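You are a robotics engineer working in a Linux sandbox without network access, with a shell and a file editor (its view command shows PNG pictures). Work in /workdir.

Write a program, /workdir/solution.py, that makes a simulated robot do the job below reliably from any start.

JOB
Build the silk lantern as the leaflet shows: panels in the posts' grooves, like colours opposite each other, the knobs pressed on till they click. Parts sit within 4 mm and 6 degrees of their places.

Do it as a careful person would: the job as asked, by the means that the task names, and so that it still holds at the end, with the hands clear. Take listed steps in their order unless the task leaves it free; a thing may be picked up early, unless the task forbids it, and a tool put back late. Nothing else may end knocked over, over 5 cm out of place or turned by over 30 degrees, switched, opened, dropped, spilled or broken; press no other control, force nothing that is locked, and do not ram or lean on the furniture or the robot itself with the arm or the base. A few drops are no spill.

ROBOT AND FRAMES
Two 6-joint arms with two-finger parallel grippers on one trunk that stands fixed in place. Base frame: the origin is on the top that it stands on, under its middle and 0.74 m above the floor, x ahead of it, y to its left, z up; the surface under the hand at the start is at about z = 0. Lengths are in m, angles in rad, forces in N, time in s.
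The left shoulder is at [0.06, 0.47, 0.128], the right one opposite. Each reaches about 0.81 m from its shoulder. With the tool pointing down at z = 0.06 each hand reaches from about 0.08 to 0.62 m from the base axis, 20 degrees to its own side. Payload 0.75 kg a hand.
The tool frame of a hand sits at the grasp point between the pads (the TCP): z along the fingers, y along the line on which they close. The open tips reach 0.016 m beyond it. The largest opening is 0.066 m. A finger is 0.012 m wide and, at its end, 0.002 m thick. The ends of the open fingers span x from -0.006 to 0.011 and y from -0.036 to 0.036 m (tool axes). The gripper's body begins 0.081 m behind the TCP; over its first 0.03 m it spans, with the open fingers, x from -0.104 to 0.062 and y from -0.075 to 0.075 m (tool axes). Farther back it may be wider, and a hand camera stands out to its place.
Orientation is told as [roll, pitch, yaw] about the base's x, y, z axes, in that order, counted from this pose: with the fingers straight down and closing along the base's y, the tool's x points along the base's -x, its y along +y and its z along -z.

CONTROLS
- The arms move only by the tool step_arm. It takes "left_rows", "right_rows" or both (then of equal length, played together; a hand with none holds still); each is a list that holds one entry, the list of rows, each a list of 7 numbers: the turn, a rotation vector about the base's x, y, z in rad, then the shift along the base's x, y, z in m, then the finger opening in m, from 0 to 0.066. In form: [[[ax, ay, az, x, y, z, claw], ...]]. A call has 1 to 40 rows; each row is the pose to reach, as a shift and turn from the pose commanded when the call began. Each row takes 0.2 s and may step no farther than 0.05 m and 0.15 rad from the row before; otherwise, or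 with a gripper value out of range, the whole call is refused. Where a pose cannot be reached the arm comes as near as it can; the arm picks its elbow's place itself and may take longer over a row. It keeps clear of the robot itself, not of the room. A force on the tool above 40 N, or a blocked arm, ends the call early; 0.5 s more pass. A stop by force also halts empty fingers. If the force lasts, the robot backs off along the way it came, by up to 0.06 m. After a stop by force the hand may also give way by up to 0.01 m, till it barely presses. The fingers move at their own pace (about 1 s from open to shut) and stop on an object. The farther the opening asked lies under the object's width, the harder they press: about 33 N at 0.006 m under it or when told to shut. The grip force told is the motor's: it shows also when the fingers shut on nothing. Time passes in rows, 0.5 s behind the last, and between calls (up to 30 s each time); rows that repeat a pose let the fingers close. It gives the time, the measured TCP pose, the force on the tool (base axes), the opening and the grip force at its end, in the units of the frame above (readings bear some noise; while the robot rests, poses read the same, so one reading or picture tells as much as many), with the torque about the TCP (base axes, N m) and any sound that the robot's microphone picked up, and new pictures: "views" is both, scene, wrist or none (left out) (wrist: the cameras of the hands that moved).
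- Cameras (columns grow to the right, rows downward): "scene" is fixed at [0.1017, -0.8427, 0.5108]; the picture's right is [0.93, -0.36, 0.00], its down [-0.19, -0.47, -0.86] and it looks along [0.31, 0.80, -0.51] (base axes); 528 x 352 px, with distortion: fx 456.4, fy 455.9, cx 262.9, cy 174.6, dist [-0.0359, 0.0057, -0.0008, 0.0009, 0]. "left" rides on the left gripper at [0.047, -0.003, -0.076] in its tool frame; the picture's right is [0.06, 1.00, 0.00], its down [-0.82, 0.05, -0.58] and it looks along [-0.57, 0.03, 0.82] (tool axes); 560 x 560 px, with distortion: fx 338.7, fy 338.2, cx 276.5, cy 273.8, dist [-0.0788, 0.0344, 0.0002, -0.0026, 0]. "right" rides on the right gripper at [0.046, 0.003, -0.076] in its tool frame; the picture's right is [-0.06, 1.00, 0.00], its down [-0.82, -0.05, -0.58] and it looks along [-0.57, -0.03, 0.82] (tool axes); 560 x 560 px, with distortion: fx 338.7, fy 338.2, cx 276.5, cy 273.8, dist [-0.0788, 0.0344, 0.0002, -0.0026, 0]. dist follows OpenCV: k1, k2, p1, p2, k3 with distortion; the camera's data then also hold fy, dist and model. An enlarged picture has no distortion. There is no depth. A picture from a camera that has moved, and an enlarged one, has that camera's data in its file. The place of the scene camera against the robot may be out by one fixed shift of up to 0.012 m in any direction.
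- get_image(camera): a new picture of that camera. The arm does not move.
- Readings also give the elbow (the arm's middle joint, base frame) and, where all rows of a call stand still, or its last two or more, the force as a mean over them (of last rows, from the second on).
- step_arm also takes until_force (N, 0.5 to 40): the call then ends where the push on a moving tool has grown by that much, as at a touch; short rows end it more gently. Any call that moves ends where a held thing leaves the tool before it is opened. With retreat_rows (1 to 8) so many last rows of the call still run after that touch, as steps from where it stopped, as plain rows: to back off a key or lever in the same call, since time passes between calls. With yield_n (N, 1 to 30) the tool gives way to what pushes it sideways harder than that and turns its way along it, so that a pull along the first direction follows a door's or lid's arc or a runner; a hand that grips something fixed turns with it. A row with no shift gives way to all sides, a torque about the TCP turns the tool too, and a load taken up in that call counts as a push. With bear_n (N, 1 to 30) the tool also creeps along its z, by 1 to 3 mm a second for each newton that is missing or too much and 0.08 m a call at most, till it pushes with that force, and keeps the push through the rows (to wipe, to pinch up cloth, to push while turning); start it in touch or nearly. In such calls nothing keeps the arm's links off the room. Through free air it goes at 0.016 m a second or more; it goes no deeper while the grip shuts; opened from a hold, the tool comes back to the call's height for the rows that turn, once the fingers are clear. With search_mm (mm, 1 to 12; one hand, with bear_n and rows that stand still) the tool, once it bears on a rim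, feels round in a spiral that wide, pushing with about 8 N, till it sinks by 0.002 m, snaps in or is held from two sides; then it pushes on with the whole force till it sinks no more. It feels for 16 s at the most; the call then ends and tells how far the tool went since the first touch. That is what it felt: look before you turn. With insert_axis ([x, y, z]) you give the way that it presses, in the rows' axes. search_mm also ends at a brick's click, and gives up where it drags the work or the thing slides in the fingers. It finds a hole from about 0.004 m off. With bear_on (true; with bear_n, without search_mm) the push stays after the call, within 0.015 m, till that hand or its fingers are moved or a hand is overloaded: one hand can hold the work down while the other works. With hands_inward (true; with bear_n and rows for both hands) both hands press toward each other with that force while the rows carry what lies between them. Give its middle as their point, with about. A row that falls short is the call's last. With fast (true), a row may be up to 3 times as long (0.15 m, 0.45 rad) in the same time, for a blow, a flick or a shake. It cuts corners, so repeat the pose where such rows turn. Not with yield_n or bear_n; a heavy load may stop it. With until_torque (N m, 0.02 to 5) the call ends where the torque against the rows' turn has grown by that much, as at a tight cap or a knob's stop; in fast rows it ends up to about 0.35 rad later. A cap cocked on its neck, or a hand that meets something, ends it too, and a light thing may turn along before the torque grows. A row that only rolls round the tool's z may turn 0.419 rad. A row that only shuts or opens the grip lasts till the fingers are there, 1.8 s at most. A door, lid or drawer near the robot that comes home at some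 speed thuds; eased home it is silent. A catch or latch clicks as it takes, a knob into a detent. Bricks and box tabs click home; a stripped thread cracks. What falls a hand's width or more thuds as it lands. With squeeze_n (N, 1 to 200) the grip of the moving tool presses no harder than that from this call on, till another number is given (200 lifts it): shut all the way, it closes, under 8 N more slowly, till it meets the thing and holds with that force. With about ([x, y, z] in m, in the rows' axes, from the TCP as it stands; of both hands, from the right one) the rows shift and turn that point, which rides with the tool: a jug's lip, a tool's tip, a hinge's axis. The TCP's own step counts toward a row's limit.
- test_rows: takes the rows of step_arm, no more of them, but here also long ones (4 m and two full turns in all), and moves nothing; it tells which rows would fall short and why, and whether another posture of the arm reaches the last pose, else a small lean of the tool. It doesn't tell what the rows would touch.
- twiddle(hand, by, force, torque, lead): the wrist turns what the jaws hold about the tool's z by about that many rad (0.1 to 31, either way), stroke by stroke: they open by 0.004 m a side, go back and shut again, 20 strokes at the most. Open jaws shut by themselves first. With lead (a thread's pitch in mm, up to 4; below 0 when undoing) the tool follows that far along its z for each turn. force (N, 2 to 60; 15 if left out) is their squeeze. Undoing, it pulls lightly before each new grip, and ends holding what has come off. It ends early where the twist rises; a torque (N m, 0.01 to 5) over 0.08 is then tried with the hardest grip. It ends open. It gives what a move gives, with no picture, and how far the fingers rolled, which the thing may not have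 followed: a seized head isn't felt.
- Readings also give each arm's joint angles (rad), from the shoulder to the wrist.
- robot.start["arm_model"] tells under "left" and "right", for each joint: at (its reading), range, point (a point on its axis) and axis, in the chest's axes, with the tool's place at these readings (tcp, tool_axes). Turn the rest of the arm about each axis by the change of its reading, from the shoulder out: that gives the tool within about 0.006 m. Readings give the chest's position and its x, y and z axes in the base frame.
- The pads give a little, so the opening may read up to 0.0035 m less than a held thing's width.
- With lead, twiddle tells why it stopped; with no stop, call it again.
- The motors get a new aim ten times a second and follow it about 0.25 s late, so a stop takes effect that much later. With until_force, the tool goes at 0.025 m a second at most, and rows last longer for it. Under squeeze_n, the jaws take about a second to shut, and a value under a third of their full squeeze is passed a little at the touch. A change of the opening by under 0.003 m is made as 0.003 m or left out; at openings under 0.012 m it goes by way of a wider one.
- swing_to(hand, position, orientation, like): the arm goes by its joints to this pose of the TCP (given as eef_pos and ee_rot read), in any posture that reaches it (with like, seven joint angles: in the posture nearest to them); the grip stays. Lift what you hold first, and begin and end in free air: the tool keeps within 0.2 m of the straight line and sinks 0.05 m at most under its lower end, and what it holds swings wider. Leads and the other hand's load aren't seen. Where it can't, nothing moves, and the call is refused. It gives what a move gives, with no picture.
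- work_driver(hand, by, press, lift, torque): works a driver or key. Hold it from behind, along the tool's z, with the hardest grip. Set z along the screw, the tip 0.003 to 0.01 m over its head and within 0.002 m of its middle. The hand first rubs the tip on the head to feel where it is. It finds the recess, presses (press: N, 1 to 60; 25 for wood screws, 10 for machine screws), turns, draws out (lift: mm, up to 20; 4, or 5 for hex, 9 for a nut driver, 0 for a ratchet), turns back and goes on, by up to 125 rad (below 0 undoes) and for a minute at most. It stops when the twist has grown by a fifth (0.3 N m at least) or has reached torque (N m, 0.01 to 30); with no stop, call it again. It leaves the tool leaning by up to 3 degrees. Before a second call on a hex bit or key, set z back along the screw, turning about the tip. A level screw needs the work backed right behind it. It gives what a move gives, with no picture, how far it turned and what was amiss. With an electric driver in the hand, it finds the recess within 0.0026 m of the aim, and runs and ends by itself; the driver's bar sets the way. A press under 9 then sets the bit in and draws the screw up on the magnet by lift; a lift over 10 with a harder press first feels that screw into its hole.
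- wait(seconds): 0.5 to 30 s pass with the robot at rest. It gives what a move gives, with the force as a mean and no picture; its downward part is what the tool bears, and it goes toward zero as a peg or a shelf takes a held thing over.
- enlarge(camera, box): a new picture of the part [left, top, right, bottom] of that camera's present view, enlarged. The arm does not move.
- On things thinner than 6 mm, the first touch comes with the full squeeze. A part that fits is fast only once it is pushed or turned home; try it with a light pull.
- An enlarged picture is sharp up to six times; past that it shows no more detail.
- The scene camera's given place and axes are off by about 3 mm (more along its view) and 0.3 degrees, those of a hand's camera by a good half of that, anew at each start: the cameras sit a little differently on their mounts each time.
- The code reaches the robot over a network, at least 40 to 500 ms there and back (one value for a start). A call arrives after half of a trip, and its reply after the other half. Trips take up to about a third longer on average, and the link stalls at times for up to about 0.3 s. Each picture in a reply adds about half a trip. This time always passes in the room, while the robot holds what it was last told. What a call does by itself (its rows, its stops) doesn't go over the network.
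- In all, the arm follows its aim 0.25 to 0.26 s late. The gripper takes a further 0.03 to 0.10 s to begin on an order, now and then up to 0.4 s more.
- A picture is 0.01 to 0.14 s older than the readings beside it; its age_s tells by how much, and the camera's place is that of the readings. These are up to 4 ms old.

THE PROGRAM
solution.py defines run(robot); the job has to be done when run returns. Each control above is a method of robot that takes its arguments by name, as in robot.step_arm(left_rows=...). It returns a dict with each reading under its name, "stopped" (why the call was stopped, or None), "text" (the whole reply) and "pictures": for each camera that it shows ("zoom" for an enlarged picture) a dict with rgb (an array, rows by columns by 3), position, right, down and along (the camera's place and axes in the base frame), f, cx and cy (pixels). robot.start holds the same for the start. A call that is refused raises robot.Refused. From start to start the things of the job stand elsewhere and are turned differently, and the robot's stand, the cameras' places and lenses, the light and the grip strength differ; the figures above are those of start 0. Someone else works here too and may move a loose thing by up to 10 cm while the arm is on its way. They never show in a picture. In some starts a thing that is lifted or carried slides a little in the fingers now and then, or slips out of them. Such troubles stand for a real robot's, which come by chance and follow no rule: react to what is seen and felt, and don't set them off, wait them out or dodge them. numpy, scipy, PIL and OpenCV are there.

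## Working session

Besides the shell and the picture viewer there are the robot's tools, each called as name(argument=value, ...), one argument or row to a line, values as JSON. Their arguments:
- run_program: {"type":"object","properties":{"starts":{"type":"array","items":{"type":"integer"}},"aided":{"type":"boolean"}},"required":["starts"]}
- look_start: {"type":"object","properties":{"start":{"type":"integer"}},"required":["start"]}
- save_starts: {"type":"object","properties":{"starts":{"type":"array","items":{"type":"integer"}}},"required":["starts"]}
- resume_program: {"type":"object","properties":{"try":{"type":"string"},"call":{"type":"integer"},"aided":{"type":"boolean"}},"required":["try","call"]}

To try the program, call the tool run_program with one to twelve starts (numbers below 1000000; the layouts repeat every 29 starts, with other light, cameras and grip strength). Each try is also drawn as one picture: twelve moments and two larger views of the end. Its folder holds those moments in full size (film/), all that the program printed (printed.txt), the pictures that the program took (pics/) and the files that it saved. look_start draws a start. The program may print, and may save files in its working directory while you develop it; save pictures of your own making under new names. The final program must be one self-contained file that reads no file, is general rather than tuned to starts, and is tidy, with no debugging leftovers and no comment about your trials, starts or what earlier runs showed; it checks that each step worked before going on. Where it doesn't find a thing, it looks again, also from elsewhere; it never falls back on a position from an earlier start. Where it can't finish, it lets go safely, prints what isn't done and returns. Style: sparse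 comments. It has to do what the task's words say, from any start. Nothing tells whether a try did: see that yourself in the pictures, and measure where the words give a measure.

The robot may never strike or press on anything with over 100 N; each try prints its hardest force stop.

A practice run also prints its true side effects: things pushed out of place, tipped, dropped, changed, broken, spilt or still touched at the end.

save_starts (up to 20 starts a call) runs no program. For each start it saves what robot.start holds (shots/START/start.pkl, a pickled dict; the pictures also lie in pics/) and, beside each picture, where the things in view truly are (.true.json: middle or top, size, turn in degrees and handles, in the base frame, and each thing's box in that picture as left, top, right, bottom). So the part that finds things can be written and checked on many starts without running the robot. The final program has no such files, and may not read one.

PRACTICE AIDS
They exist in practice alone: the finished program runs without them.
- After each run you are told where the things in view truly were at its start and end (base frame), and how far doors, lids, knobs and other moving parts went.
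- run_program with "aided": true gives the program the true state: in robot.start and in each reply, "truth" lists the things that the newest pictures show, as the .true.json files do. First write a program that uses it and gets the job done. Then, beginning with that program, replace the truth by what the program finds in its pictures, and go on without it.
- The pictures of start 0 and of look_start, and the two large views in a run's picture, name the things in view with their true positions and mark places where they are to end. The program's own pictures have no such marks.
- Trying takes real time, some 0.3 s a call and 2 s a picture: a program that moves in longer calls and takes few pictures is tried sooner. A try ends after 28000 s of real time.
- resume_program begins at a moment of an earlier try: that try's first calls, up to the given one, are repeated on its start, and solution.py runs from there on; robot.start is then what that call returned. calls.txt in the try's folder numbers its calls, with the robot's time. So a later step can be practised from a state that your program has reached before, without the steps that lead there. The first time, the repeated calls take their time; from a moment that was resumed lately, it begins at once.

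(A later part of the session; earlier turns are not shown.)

View /workdir/v/a.png

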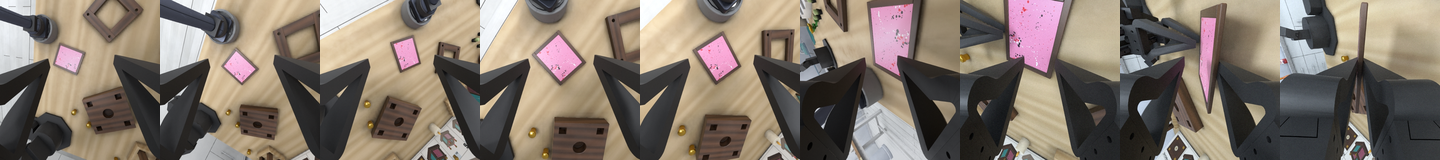

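```bash
cd /workdir && cat mk.sh && ./mk.sh && wc -l src/*.py solution.py && OMP_NUM_THREADS=1 python -c "import solution; print('ok')" && (python -m pyflakes solution.py 2>/dev/null | head -30)
```

```text
cd /workdir && cat src/p*.py devlog.py > solution.py
if [ -n "$1" ]; then echo "SCEN='$1'" >> solution.py; cat scen.py >> solution.py; fi
python -c "import solution"
   379 src/p1_core.py
   662 src/p2_vision.py
   379 src/p3_arm.py
   334 src/p4_scene.py
   471 src/p5_grasps.py
   664 src/p6_job.py
  2920 solution.py
  5809 total
ok
```

```bash
cd /workdir && cat src/p6_job.py
```

```text
# ---------------------------------------------------------------- the job

SEATED = {'candle': spread((0.2, 0.2, 1), (0.4, 0.4, 1)), 'post': spread((0.2, 0.2, 0.8), (0.25, 0.25, 0.2)),
          'panel': spread((0.3, 0.1, 0.3), (0.6, 0.5, 0.3)), 'frame': spread((0.2, 0.2, 0.5), (0.7, 0.7, 0.4)),
          'knob': spread((1, 1, 1), (0.6, 0.6, 0.5))}
SLID = spread((0.1, 2.5, 0.1), (1.5, 0.05, 2))
BLURRED = spread((0.3, 0.5, 0.3), (0.1, 0.1, 0.3))
SIDEWAYS = np.array([1, 0, 1, 0, 1, 0])
AWKWARD = 1.5


class Builder(Scene):

    def __init__(self, robot):
        super().__init__(robot)
        self.seats, self.homes, self.lost, self.backstops, self.setbacks = [], {}, [], [], 0

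    def built(self):
        return [self.base] + [seat.part for seat in self.seats if seat.part]

    # ------------------------------------------------------------ taking and setting down

    def holder(self, part):
        return next((arm for arm in (self.right, self.left) if arm.held is part), None)

    def take(self, arm, part, G, upright=True):
        """Closes the hand on a part by the grasp G, coming from above or else along the fingers."""
        kind, reach = KINDS[part.name], Reach(arm, upright=upright)
        above = reach.away(part.pose() @ G)
        if not self.holder(part):
            self.homes[part] = [(part.parent, part.T)]
        arm.claw = kind.open
        height = next((h for h in (0.06, 0.045) if reach.strain(part.pose() @ G, h) < 2
                       and reach.free(part.pose() @ G, h, kind.open, part)), kind.lift)
        arm.travel(arm.tool.joints_for(shifted(part.pose() @ G, above * height)))
        for height in (0.022, 0.0):
            before = part.pose()
            self.world.doubt(part, spread((0.5, 0, 0), 0) * (part.name == 'panel'))
            score = self.track([arm.look()], [part], [ON_TABLE * k for k in (0.3, 1, 2.5)], part.level(above))
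            if score is not None and score < 1.2 or norm((part.pose() - before)[:3, 3]) > 0.02:
                raise Astray(part)
            arm.straight(shifted(part.pose() @ G, above * (height + 3 * MM)), 0.008)
        miss = arm.settle(part.pose() @ G, np.zeros((1, 3)), 0.9 * MM, 3, above)
        arm.grip(0.0, kind.squeeze)
        say('grip', part.name, arm.opening / MM, miss / MM, (inv(G) @ inv(part.pose()) @ arm.pose())[:3, 3] / MM)
        askew = 0.02 * norm(G[::2, 1]) * (part.name == 'panel')
        if not max(1.5 * MM, kind.width - 4.2 * MM) < arm.opening < kind.width + 1.2 * MM + askew:
            arm.grip(kind.open)
            raise Astray(part, 'was missed')
        self.hold(arm, part, G)

    def hold(self, arm, part, G):
        """Takes a part to be where the closed pads put it."""
        off = inv(arm.pose()) @ part.pose() @ G
        G = squared(G) if part.name == 'panel' else G
        self.world.place(part, arm.tool, pose(off[:3, 3] * (1, 0, 1), rot_y(turn_of(off)[1])) @ inv(G), np.zeros(6))
        self.world.doubt(part, spread((1.5 if part.name in ('knob', 'candle') else 0.3, 1, 0.3), (0.8, 0.3, 0.8)), G)
        arm.held = part
        self.G = G  # dev

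    def pick(self, arm, part, G):
        kind, in_lantern = KINDS[part.name], part.parent is self.base
        self.take(arm, part, G)
        arm.rise(max(kind.lift, (kind.entry + 0.03 - part.pose()[2, 3]) * in_lantern), 0.006)

    def let_go(self, arm, by=0.012):
        part, arm.held = arm.held, None
        self.world.place(part, None, part.pose(), spread(1, 1.5))
        arm.grip(min(WIDE, KINDS[part.name].width + by))

    def set_down(self, arm, T):
        part = arm.held
        arm.travel(arm.tool.joints_for(shifted(T @ inv(part.T), Z * 0.04)))
        self.track([arm.look()], [part], [SLID * k for k in (0.6, 1.5, 4)], arm.pads(), 1.65)
        arm.straight(shifted(T @ inv(part.T), Z * 6 * MM), 0.008)
        arm.straight(shifted(T @ inv(part.T), -Z * MM), 0.002, learn=0, rest=1)
        self.let_go(arm)
        self.world.place(part, None, T, ON_TABLE)
        arm.rise(0.05, 0.008)

    @contextlib.contextmanager
    def foresight(self, part):
        """Gives the right hand's reach as it will be once it is this part's turn."""
        self.world.keep_out['lantern'] = plain_shape((-70, -70, 0), (70, 70, 185), BLACK), self.base.pose()
        try:
            yield Reach(self.right, self.all('post') + self.all('panel') if part.name in ('knob', 'frame') else ())
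        finally:
            del self.world.keep_out['lantern']

    def bare_spots(self, part, lying=False):
        """Places on the table from which the right hand takes a part with ease; a lying one points to its shoulder."""
        disc = cv2.circle(np.zeros((29, 29), np.float32), (14, 14), 14, 1, -1)
        places = Plan(self.views, (0.08, -0.54), (0.48, 0.14)).search([(TABLE, 0.0, disc / disc.sum())], count=70, apart=0.035)
        places = [T for score, T in places if score > 0.6]
        if lying:
            places = [T @ pose(R=rot_z(np.arctan2(y, x) + swing)) @ LYING[part.name] for T in places for swing in (0, -0.6, 0.6)
                      for x, y, _ in [self.right.chain.shoulder - T[:3, 3]]]
        places = np.array(places).reshape(-1, 4, 4)
        others = self.world.obstacles(but=[part])
        with self.foresight(part) as reach:
            return [Spot(T, 4 if lying and part.name == 'post' else 12) for T in places[gaps(part.shape, places, others) > 0.03]
                    if reach.can_take(part, T, 8 if lying else 0.2)]

    def set_aside(self, part, lying=False, spots=None):
        """Stands or lays a part on a bare spot, with either hand. False if neither can."""
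        spots = self.bare_spots(part, lying) if spots is None else spots
        for arm in (self.right, self.left):
            if self.holder(part) not in (arm, None):
                continue
            if arm is self.left:
                self.park(self.right)
            plan = best_plan(arm, part, spots, ways=cross_grasps(part.name) if lying else None)
            if plan:
                G, spot, turn = plan
                say('note', 'aside', lying, part.name, arm.side, spot.T[:2, 3], G[:3, 2])
                if not arm.held:
                    self.pick(arm, part, G)
                self.set_down(arm, spot.T @ turn)
                self.park(self.left)
                return True
        return False

    def stand_up(self, part):
        """Stands a part on a bare spot. If it lies awkwardly, it is first laid elsewhere or pushed clear."""
        for _ in range(4):
            if self.set_aside(part):
                return
            if part.name in LYING and self.set_aside(part, lying=True):
                continue
            push = not self.holder(part) and shove((self.left, self.right), part)
            if push:
                self.push(part, push)
                self.seek(part, [(None, part.T)])
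            elif self.holder(part) or not self.clear_round(part):
                break
        raise Trouble('cannot stand the %s up' % part.name)

    # ------------------------------------------------------------ seating

    def steady(self):
        """A post that nothing touches stands upright in its socket."""
        for seat in self.seats:
            if seat.name == 'post' and seat.part:
                off = inv(seat.T) @ seat.part.T
                top = apply(off, Z * POST_WOOD) * (1, 1, 0)
                foot = np.clip(top, -0.6 * MM, 0.6 * MM)
                R = rot_of(np.cross(Z, np.clip(top - foot, -3 * MM, 3 * MM)) * 0.4 / POST_WOOD) @ rot_z(np.clip(yaw_of(off), -0.05, 0.05))
                self.world.place(seat.part, self.base, seat.T @ pose(foot, R), SEATED['post'])

    def landmarks(self, but=()):
        return [part for part in self.built() if part.name not in ('panel', 'knob') and part not in but]

    def follow_lantern(self, view, but=()):
        """Measures the lantern in a view. Gives the parts that served as landmarks."""
        self.steady()
        fixed = self.landmarks(but)
        score = self.track([view], fixed, [NUDGED * k for k in (1, 5, 16)], good=1.4, by_colour=False)
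        if score is not None and score < 1.05:
            raise Astray(self.base)
        return fixed

    def inspect(self):
        """Measures the lantern from above."""
        arm, top = self.right, apply(self.base.pose(), Z * POST_TOP)
        view = self.peek(arm, top, 0.27, within=25 * DEG, ignore=self.built()) or self.peek(arm, top, 0.25, ignore=self.built())
        if view:
            fixed = self.follow_lantern(view)
            fit(self.world, [zoom for zoom in [arm.zoom(apply(self.base.pose(), square(0.07, POST_TOP)))] if zoom], fixed)
        say('inspect', [np.r_[apply(inv(s.T) @ s.part.T, Z * POST_WOOD)[:2] / MM, yaw_of(inv(s.T) @ s.part.T) / DEG] for s in self.seats[1:5] if s.name == 'post' and s.part])

    def gauge(self, arm, earlier=None):
        """Finds how a panel sits between the pads, from its top corners or, given a list of earlier views, also its foot.

        Gives the enlarged views and how far the corners were off.
        """
        part, world, whole = arm.held, self.world, earlier is not None
        near = np.sign(apply(inv(part.T), arm.camera.T[:3, 3])[0])
        corners = (np.array([(-48, 0, 114), (48, 0, 114), (48, 0, 0)]) * (near, 1, 1) * MM)[:2 + whole]
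        zooms = [arm.zoom(apply(part.pose(), corners[:1]), 140), arm.zoom(apply(part.pose(), corners[1:]), 150 + 70 * whole)]
        if not all(zooms):
            raise Trouble('the panel has swung out of view')
        for _ in range(1 + 2 * whole):
            T = inv(arm.camera.T) @ part.T
            ends = [bar_end([pair[k > 0] for pair in [zooms, *(earlier or ())]], T, corner, k != 1, 0.7 * (not whole))
                    for k, corner in enumerate(corners)]
            ways, misses, scores = map(np.array, zip(*ends))
            say('  gauge', misses / MM, scores)
            off = np.abs(misses).max() if scores.min() > 1.05 else np.inf
            if whole or 0.6 * MM < off < np.inf:
                world.doubt(part, SLID * (1, 1, 1, 1, 0, 1), arm.pads())
                A = adjoint(inv(T)) @ world.relative(part, arm.camera)
                world.update(np.c_[np.cross(corners, ways), ways] @ A, misses, np.where(scores > 1.05, 0.1, 10) * MM)
            if whole:
                world.doubt(part, BLURRED * SIDEWAYS, arm.pads())
                fit(world, zooms, [part])
            if off < 0.4 * MM:
                break
        return zooms, off

    def sight(self, arm, seat, close=True, touching=False):
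        """Measures the held part and its seat. Gives how far a panel's corners were off."""
        part, kind, world = arm.held, KINDS[seat.name], self.world
        view = arm.look()
        fixed = self.follow_lantern(view, seat.supports() if touching else ())
        zooms, off = [], 0
        if seat.name != 'panel':
            score = self.track([view], [part], [SLID * k for k in (0.6, 1.5, 4)], arm.pads(), 1.65)
            if score is not None and score < 1.1:
                raise Trouble('cannot tell how the %s sits in the hand' % part.name)
        elif part.pose()[2, 3] > POST_TOP - 0.012:
            zooms, off = self.gauge(arm)
        if close:
            marks = Marks(world, view, part).points
            zooms += [arm.zoom(apply(part.pose(), points)) for points in kind.sights
                      if (norm(marks - points.mean(0)) < np.ptp(points[:, 0])).any()]
            world.doubt(part, BLURRED * (SIDEWAYS if seat.name == 'panel' else 1), arm.pads())
            world.doubt(self.base, NUDGED)
            fine = fit(world, [zoom for zoom in zooms if zoom], fixed + [part])
            say('  zoom', [(b.name, *f) for b, f in fine.items() if f[1]])
        say('sight', turn_of(part.T @ self.G) / DEG, (part.T @ self.G)[:3, 3] / MM)
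        return off

    def seat_it(self, arm, seat, turn):
        part, kind = arm.held, KINDS[seat.name]

        def aim(depth, offset=np.eye(4)):
            return shifted(seat.pose(depth) @ offset @ turn @ inv(part.T), Z * (seat.depth() - depth))

        def sunk():
            return seat.depth() - apply(inv(seat.pose()) @ part.pose(), kind.feet)[:, 2].max()

        def state():
            return apply(inv(seat.pose() @ turn) @ part.pose(), kind.feet[:2]) / MM - (kind.feet[:2] + Z * seat.depth()) / MM

        def backdrops():
            """Shifts toward the lantern's middle at which a panel's foot stands out, best against the table."""
            outside = [y for y in (-0.042, -0.048, -0.054) for T in [aim(-HOVER - 4 * MM, pose(Y * y))]
                       if arm.strain(T) < 1.5 and arm.clearance([arm.tool.joints_for(T)])[0] > 0.012]
            return outside + [0.019, 0.025, 0.031]

        def line_up(attempt):
            if seat.name == 'panel':
                earlier = []
                for k, inward in enumerate(backdrops() + backdrops()[:2]):
                    arm.straight(aim(-HOVER - (12, 3)[k % 2] * MM, pose(Y * inward)))
                    zooms, off = self.gauge(arm, earlier)
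                    if earlier and off < 0.4 * MM:
                        break
                    earlier = [zooms]
                else:
                    raise Trouble('cannot tell how the panel sits in the hand')
                arm.straight(aim(-HOVER), 0.006)
                self.sight(arm, seat, False)
                arm.settle(aim(-0.026), apply(part.T, kind.feet), MM, 4)
            for height in (9 * MM, 4 * MM):
                arm.straight(aim(-height), 0.004)
                if MM < self.sight(arm, seat) < np.inf or sunk() < -height - 4 * MM:
                    return False
            x, y, yaw = RNG.normal(size=3) * np.clip(attempt - 1, 0, 3) * (0.17 * MM, 0.17 * MM, 0.15 * DEG)
            miss = arm.settle(aim(-1.8 * MM, pose((x, y, 0), rot_z(yaw))), apply(part.T, kind.feet), kind.within)
            say('settled', seat.name, attempt, miss / MM, state())
            return True

        def lower(depth, first):
            arm.straight(shifted(arm.pose(), Z * (sunk() - depth)) if first else aim(depth), 0.0015 if depth < 0.015 else 0.004, learn=0)
            felt = sunk()
            self.sight(arm, seat, False, touching=True)
            say('  stage', depth / MM, felt / MM, sunk() / MM, state())
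            if depth > 0.1:
                return sunk() > depth - 0.025
            return sunk() > 0.95 * depth - 2 * MM and (depth > 0.015 or felt - sunk() < 1.5 * MM)

        height = 0.04 if arm.strain(aim(-0.04)) < 1.5 else HOVER
        arm.travel(arm.tool.joints_for(aim(-height, pose(Y * backdrops()[0] * (seat.name == 'panel')))))
        for attempt in range(6):
            self.sight(arm, seat, False)
            if line_up(attempt) and all(lower(depth, depth == kind.stages[0]) for depth in kind.stages):
                break
            arm.rise(sunk() + (HOVER if seat.name == 'panel' else 0.012), 0.004)
        else:
            raise Trouble('the %s does not go in' % seat.name)

    def press(self, arm):
< truncated lines 286-360 >
...op.arm, scoop.helper
        say('note', 'scoop', scoop.arm.side, bool(scoop.helper), scoop.frame[:2, 3] / MM, scoop.frame[:2, 0], scoop.side, scoop.way, scoop.rise, scoop.lean)
        if helper:
            moved = self.hover(helper, part, scoop.stop, Scoop.OPEN)
            scoop.frame, stop = moved @ scoop.frame, moved @ scoop.stop
            helper.straight(shifted(stop, self.touch_down(helper, stop) - Z * 1.5 * MM), 0.002, learn=0)
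        scoop.frame = self.hover(arm, part, scoop.start(), Scoop.OPEN) @ scoop.frame
        inside = inv(scoop.frame) @ part.pose()
        scoop.frame = shifted(scoop.frame, self.touch_down(arm, scoop.start()))
        arm.glide([scoop.start(), blend(scoop.start(), scoop.tool(), 0.7)])
        for share in (1, 0.75, 0.55):
            if arm.follow([arm.tool.joints_for(T) for T in [scoop.tool(), *scoop.tools(6, share)]], 0.004, learn=0):
                break
            scoop.frame = shifted(scoop.frame, Z * 0.5 * MM)
            arm.straight(shifted(scoop.start(), Z * MM), 0.004, learn=0)
        if scoop.wall:
            scoop.gap += 0.01
            self.backstops.append(scoop.wall)
            self.world.place(scoop.wall, None, shifted(scoop.wall.pose(), scoop.frame[:3, 0] * 0.01), ON_TABLE)
        arm.look()  # dev
        arm.grip(0.0, KINDS['panel'].squeeze)
        say('note', 'scooped', arm.opening / MM)
        if 1.5 * MM < arm.opening < 9 * MM:
            self.world.place(part, None, scoop.tilted(scoop.rise + 9) @ inside, np.zeros(6))
            self.hold(arm, part, inv(part.pose()) @ arm.pose())
        else:
            arm.grip(Scoop.OPEN)
        if helper:
            helper.straight(helper.pose() @ pose(-Z * 0.03), 0.008)
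            helper.rise(0.04)
        arm.straight(shifted(arm.pose(), Z * 0.07 - scoop.frame[:3, 0] * 0.008), 0.006)
        if helper:
            self.park(helper)
        return arm.held is part

    def clear_round(self, fallen):
        """Moves the frame or a knob from beside a fallen thing to a far spot or the empty holder. Gives whether it did."""
        middle = apply(fallen.pose(), fallen.shape.middle)

        def distance(part, T):
            return min(norm(T[:3, 3] - middle), off_middle(T) + 0.05) - part.shape.radius

        loose = [part for part in self.all('frame') + self.all('knob') if not part.parent and part is not fallen]
        for part in sorted(loose, key=lambda part: distance(part, part.pose())):
            if distance(part, part.pose()) > 0.14:
                break
            spots = [Spot(holder.pose() @ pose(Z * STAND_TOP, rot_z(yaw * DEG)), 4) for holder in self.world.bodies()
                     if holder.name == 'holder' and part.name == 'frame' and part.pose()[2, 3] < 0.01 for yaw in (0, 22, 45, 67)]
            others = self.world.things(but=[part])
            spots = [spot for spot in spots if gaps(part.shape, shifted(spot.T, Z * 0.012)[None], others)[0] > 8 * MM]
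            spots = spots or [spot for spot in self.bare_spots(part) if distance(part, spot.T) > 0.17]
            if self.set_aside(part, spots=spots):
                return True
        return False

    def rescue(self, part):
        """Gets a fallen panel into either hand."""
        arms = self.left, self.right
        for _ in range(12):
            walls = [self.base] + [body for body in self.world.bodies() if body.shape.stuff[0] == PINE and self.backstops.count(body) < 2]
            for arm in arms:
                self.park(arm)
            hold, level = rim_hold(arms, part, part.pose()), flat_pose(part.pose())
            if hold:
                arm, G = hold
                say('note', 'rim', arm.side, G[:3, 3] / MM, G[:3, 2])
                self.take(arm, part, G, False)
                arm.rise(max(0.06, 0.04 - apply(part.pose(), part.shape.cloud)[:, 2].min()), 0.006)
                return
            flat = apply(part.pose(), part.shape.cloud)[:, 2].max() < 0.011
            scoop = flat and min(scoops(arms, part, level, walls), key=lambda way: way[0] + RNG.random(), default=(0, None))[1]
            push = flat and not scoop and next_push(arms, part, level, walls)
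            if not (scoop or push) and self.clear_round(part):
                continue
            if not (scoop or push):
                push = flat and next_push(arms, part, level, walls, self.all('knob') + self.all('frame')) or shove(arms, part)
                if not push:
                    break
            if push:
                self.push(part, push)
            elif scoop and self.scoop(part, scoop):
                return
            self.seek(part, [(None, part.T)])
        raise Trouble('cannot get hold of the fallen panel')

    # ------------------------------------------------------------ fetching

    def face(self, arm, giver, part):
        """Measures a panel in the other hand by a look at its face."""
        middle, way = apply(part.pose(), part.shape.middle), part.pose()[:3, 1]
        view = self.peek(arm, middle, 0.25, way * np.sign(way @ (middle - arm.chain.shoulder - 0.3 * Z)), 60 * DEG, [part])
        if view:
            self.track([view], [part], [SLID * k for k in (1, 3, 6)], giver.pads(), 1.65)

    def hand_over(self, giver, taker, part, wanted):
        """One hand holds a panel out, and the other takes it by one of the wanted grasps. Gives that one, or None."""
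        self.park(taker)
        meet = meeting(giver, taker, part, wanted)
        if not meet:
            return None
        own, q, G = meet
        say('pass', giver.side, giver.tool.pose_at(q)[:3, 3], own[:3, 2], own[:3, 3], tilt_of(giver.tool.pose_at(q) @ inv(own)) / DEG)
        if not giver.held:
            self.pick(giver, part, own)
        giver.travel(q)
        self.world.doubt(part, SLID * 2, giver.pads())
        if self.setbacks:
            self.face(taker, giver, part)
        self.take(taker, part, G, False)
        giver.held = None
        giver.grip(KINDS['panel'].open)
        giver.straight(giver.pose() @ pose(-Z * 0.06))
        self.park(giver)
        return G

    def pick_for(self, part, seats, limit=np.inf):
        """Picks a resting part up with the right hand, if it can then be seated. Gives (grasp, seat, turn), or None."""
        plan = None if self.holder(part) else best_plan(self.right, part, seats, limit)
        if plan:
            self.pick(self.right, part, plan[0])
        return plan

    def fetch_panel(self, part, seats):
        """Gets a panel's top into the right hand, passing it from hand to hand where needed."""
        left, right = self.left, self.right
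        if not self.holder(part) and not part.parent:
            self.rescue(part)
        plan = self.pick_for(part, seats, AWKWARD)
        if plan:
            return plan
        options = list(plans(right, part, seats))
        tops, sides = [G for G, *_ in options], [G for G, _ in side_grasps() if abs(G[0, 2]) > 0.8]
        for _ in range(4):
            if not right.held:
                taken = self.hand_over(left, right, part, tops)
                plan = next((option for option in options if option[0] is taken), None) or self.pick_for(part, seats)
                if plan:
                    break
            useful = [side for top in tops for side in sides if apart(left, side, top)]
            if (left.held or self.hand_over(right, left, part, useful[:8]) is None) \
                    and (right.held or self.hand_over(left, right, part, sides) is None):
                break
        return plan

    def fetch(self, part, seats):
        """Gets a part into the right hand. Gives (grasp, seat, turn)."""
        if part.name == 'panel':
            plan = self.fetch_panel(part, seats)
        else:
            if self.holder(part) or part.name != 'frame' and tilt_of(part.pose()) > 10 * DEG:
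                self.stand_up(part)
            if part.shape is self.shapes['plain post']:
                turn, = self.find_grooves(part, [pose()])
                self.world.place(part, None, part.pose() @ turn, ON_TABLE)
                part.shape = self.shapes['post']
            plan = self.pick_for(part, seats, AWKWARD)
            if not plan:
                self.set_aside(part)
                plan = self.pick_for(part, seats)
            if not plan:
                self.stand_up(part)
                plan = self.pick_for(part, seats)
        if not plan:
            raise Trouble('cannot get the ' + part.name)
        return plan

    # ------------------------------------------------------------ the steps

    def make_room(self):
        """Draws the base nearer if a side is out of reach, and moves what the lantern would put out of reach."""
        for _ in range(2):
            if hardest_panel(self.right, self.seats, np.zeros(3)) > 0.7:
                self.draw_base()
        for part in self.all('knob') + self.all('frame'):
            with self.foresight(part) as reach:
                easy = reach.can_take(part, part.pose(), AWKWARD)
            if not easy:
                self.set_aside(part)

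    def draw_base(self):
        """Pulls the base along by the shut fingertips in its hollow."""
        arm, base = self.right, self.base
        others = self.world.obstacles(but=[base])
        toward = unit((arm.chain.shoulder - base.pose()[:3, 3]) * (1, 1, 0))
        shifts = [rot_z(angle * DEG) @ toward * far * MM for angle in range(-60, 61, 15) for far in (15, 25, 35, 45)]
        shifts = [(min(hardest_panel(arm, self.seats, shift), 9) + 10 * norm(shift) - shift @ toward, shift) for shift in shifts
                  if gaps(base.shape, np.array([shifted(base.pose(), shift * t) for t in (0.5, 1)]), others).min() > 0.01]
        if not shifts:
            return
        shift = min(shifts, key=lambda pair: pair[0])[1]
        say('note', 'draw', shift * 1000)
        heading = np.arctan2(-shift[1], -shift[0])
        arm.claw = 0.0
        arm.travel(arm.tool.joints_for(pose(apply(base.pose(), Z * 0.09), rot_z(heading) @ TOOL_DOWN)))
        self.follow_lantern(arm.look())
        T = pose(apply(base.pose(), Z * (BASE_TOP + 4 * MM)), rot_z(heading) @ TOOL_DOWN)
        arm.straight(T, 0.008)
        arm.straight(shifted(T, shift + unit(shift) * 0.012), 0.004, learn=0)
        arm.straight(shifted(T, shift), 0.004, learn=0)
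        arm.rise(0.07)
        self.world.place(base, None, shifted(base.pose(), shift), ON_TABLE * 1.5)
        self.follow_lantern(arm.look())

    def open_seats(self, part):
        seats = [seat for seat in self.seats if seat.name == part.name and not seat.part]
        if part.name != 'panel':
            return seats
        return [seat for seat in seats if seat.opposite.part and seat.opposite.part.shape is part.shape] \
            or [seat for seat in seats if not seat.opposite.part]

    def well_held(self, part):
        """Whether a part could be seated as it sits in the hand."""
        if part.name != 'panel':
            return part.shape is not self.shapes['plain post']
        return any(norm(off[:3, 3]) < 0.02 and norm(turn_of(off)) < 0.3 for G, _ in grasps('panel') for off in [part.T @ G])

    def install(self, name, count):
        """Sees to it that this many parts of a kind are in their seats."""
        arm = self.right
        if sum(part.name == name for part in self.built()) >= count:
            return
        loose = [part for part in self.all(name) if part not in self.built()]
        loose.sort(key=lambda part: (part.parent is not None, norm(part.pose()[:3, 3] - arm.chain.shoulder)))
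        part = arm.held or self.left.held or loose[self.setbacks // 3 % len(loose)]
        plan = None
        if arm.held and self.setbacks % 2 and self.well_held(part):
            plan = best_plan(arm, part, self.open_seats(part))
        elif name in ('panel', 'frame') and not self.holder(part):
            self.inspect()
        say('plan', name)
        _, seat, turn = plan or self.fetch(part, self.open_seats(part))
        self.homes[part][1:] = [(self.base, seat.T @ turn)]
        arm.sounds = ''
        self.seat_it(arm, seat, turn)
        clicked = name != 'knob' or self.press(arm)
        self.leave(arm, seat, turn)
        if not (clicked or self.tamp(arm, part)):
            print('No click was heard from a knob.')

    def recover(self):
        """Gets the hands clear, and finds what was lost."""
        for arm in (self.right, self.left):
            arm.note(self.robot.wait(seconds=0.5))
            arm.check_grip()
            if arm is self.right or not arm.held:
                deep = KINDS[arm.held.name].entry + HOVER - arm.held.pose()[2, 3] if arm.held else 0
                if arm.pose()[2, 3] < 0.27 or deep > 0:
                    arm.rise(max(0.05, deep), 0.008)
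        while self.lost:
            thing = self.lost[0]
            if not self.holder(thing):
                self.seek(thing, self.homes.get(thing, [(thing.parent, thing.T)]))
                for seat in self.open_seats(thing):
                    if seat.holds(thing):
                        seat.part = thing
                        if thing.name == 'knob':
                            self.right.sounds = ''
                            self.tamp(self.right, thing)
            self.lost.pop(0)

    def persist(self, step, *arguments):
        """Tries a step until it works."""
        for count in range(8):
            self.setbacks = count
            try:
                if count:
                    self.recover()
                return step(*arguments)
            except Defeat:
                raise
            except (Trouble, self.robot.Refused) as trouble:
                print('Setback:', trouble)
                say('note', trouble)
                if isinstance(trouble, Astray) and trouble.thing not in self.lost:
                    self.lost.append(trouble.thing)
        raise Trouble('gave up after too many setbacks')

    def build(self):
        self.survey()
        self.seats = lantern_seats(self.base)
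        self.persist(self.make_room)
        for name, total in (('candle', 1), ('post', 4), ('panel', 4), ('frame', 1), ('knob', 4)):
            for count in range(1, total + 1):
                self.persist(self.install, name, count)

    def stand_clear(self):
        """Sets down whatever is still held, and parks the arms."""
        for arm in (self.right, self.left):
            with contextlib.suppress(Trouble, self.robot.Refused):
                if arm.held:
                    self.recover()
                    plan = best_plan(arm, arm.held, self.bare_spots(arm.held))
                    if plan:
                        self.set_down(arm, plan[1].T @ plan[2])
                self.park(arm)


def run(robot):
    builder = Builder(robot)
    try:
        builder.build()
    except Trouble as trouble:
        undone = [seat.name for seat in builder.seats if not seat.part] or ['all']
        print('Stopped: %s. Not in place: %s.' % (trouble, ', '.join(undone)))
    builder.stand_clear()
```

```bash
cd /workdir && sed -n 283,364p src/p6_job.py
```

```text
            raise Trouble('the %s does not go in' % seat.name)

    def press(self, arm):
        """Pushes straight down, harder step by step, until something clicks. Gives whether it did."""
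        start = T = arm.pose()
        for _ in range(18):
            T = shifted(T, (start - arm.pose())[:3, 3] * (0.6, 0.6, 0) - Z * 2 * MM)
            if 'snap' in arm.sounds or not arm.follow([arm.tool.joints_for(T)], step=0.003, learn=0, rest=1):
                break
            say('press', (arm.pose() - start)[:3, 3] / MM, arm.reply['right_ft_force'])
        arm.follow([arm.q], learn=0)
        return 'snap' in arm.sounds

    def tamp(self, arm, knob):
        """Presses on a knob with the shut fingertips. Gives whether it clicked."""
        top, reach = apply(knob.pose(), Z * 0.025), Reach(arm)
        ways = [(cost + reach.strain(T, 0.03), T) for G, cost in grasps('knob')
                for T in [pose(top - G[:3, :3] @ (2.5 * MM, 0, 16 * MM), G[:3, :3])]]
        cost, T = min(ways, key=lambda way: way[0])
        arm.claw = 0.0
        arm.travel(arm.tool.joints_for(shifted(T, Z * 0.03)))
        arm.settle(shifted(T, Z * 3 * MM), np.zeros((1, 3)), MM, 3)
        arm.straight(T, 0.002)
        clicked = self.press(arm)
        arm.rise(0.04, 0.008)
        return clicked

    def leave(self, arm, seat, turn):
        """Lets go of a seated part and checks that it stays."""
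        part = arm.held
        self.let_go(arm)
        self.world.place(part, self.base, inv(self.base.pose()) @ seat.pose() @ turn, SEATED[seat.name])
        self.homes[part] = [(self.base, part.T)]
        seat.part = part
        arm.rise(0.05, 0.008)
        view = arm.look()
        self.follow_lantern(view)
        score = self.track([view], [part], [np.zeros(6)])
        say('seated', seat.name, score, turn_of(inv(seat.T @ turn) @ part.T) / DEG, (inv(seat.T @ turn) @ part.T)[:3, 3] / MM)
        if score is not None and score < 1.3 or not seat.holds(part):
            seat.part = None
            raise Astray(part)

    # ------------------------------------------------------------ fallen things

    def touch_down(self, arm, T):
        """Feels for the table under the pose T. Gives the shift from there to just clear of it."""
        for height in (0.01, 0.007):
            arm.straight(shifted(T, Z * height), 0.008)
        rest = arm.force()
        for height in np.arange(5, -5, -1.2) * MM:
            if not arm.straight(shifted(T, Z * height), 0.002, learn=0) or (arm.force() - rest)[2] > 4:
                break
        say('touch', arm.side, height / MM, (arm.pose() - T)[:3, 3] / MM, arm.force())
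        return Z * (np.clip((arm.pose() - T)[2, 3], 0, 4 * MM) + 0.8 * MM)

    def hover(self, arm, part, T, opening):
        """Takes a hand above the pose T and measures a part on the table from there. Gives how that moved it."""
        before, arm.claw = part.pose(), opening
        middle = apply(before, part.shape.middle) * (1, 1, 0)
        arm.travel(arm.tool.joints_for(shifted(T, Z * 0.04)))
        self.track([arm.look()], [part], [ON_TABLE * k for k in (0.3, 1)], part.level())
        moved = part.pose() @ inv(before)
        return pose(apply(moved, middle) * (1, 1, 0), rot_z(yaw_of(moved))) @ pose(-middle)

    def push(self, part, push):
        arm = push.arm
        say('note', 'push', push.arm.side, push.opening, push.frames[0][:2, 3] / MM, push.frames[-1][:2, 3] / MM)
        push.frames[0] = self.hover(arm, part, push.start(), push.opening) @ push.frames[0]
        floor = self.touch_down(arm, push.start())
        arm.glide([shifted(F @ push.hand, floor) for F in push.between(6)])
        arm.straight(shifted(push.frames[-1] @ pose(-X * 6 * MM) @ push.hand, floor + Z * 2 * MM), 0.004, learn=0)
        arm.rise(0.05, 0.008)
        self.world.place(part, None, push.frames[-1] @ inv(push.frames[0]) @ part.pose(), ON_TABLE)

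    def scoop(self, part, scoop):
        """Gives whether the hand got hold of the panel."""
        arm, helper = scoop.arm, scoop.helper
        say('note', 'scoop', scoop.arm.side, bool(scoop.helper), scoop.frame[:2, 3] / MM, scoop.frame[:2, 0], scoop.side, scoop.way, scoop.rise, scoop.lean)
        if helper:
            moved = self.hover(helper, part, scoop.stop, Scoop.OPEN)
            scoop.frame, stop = moved @ scoop.frame, moved @ scoop.stop
```

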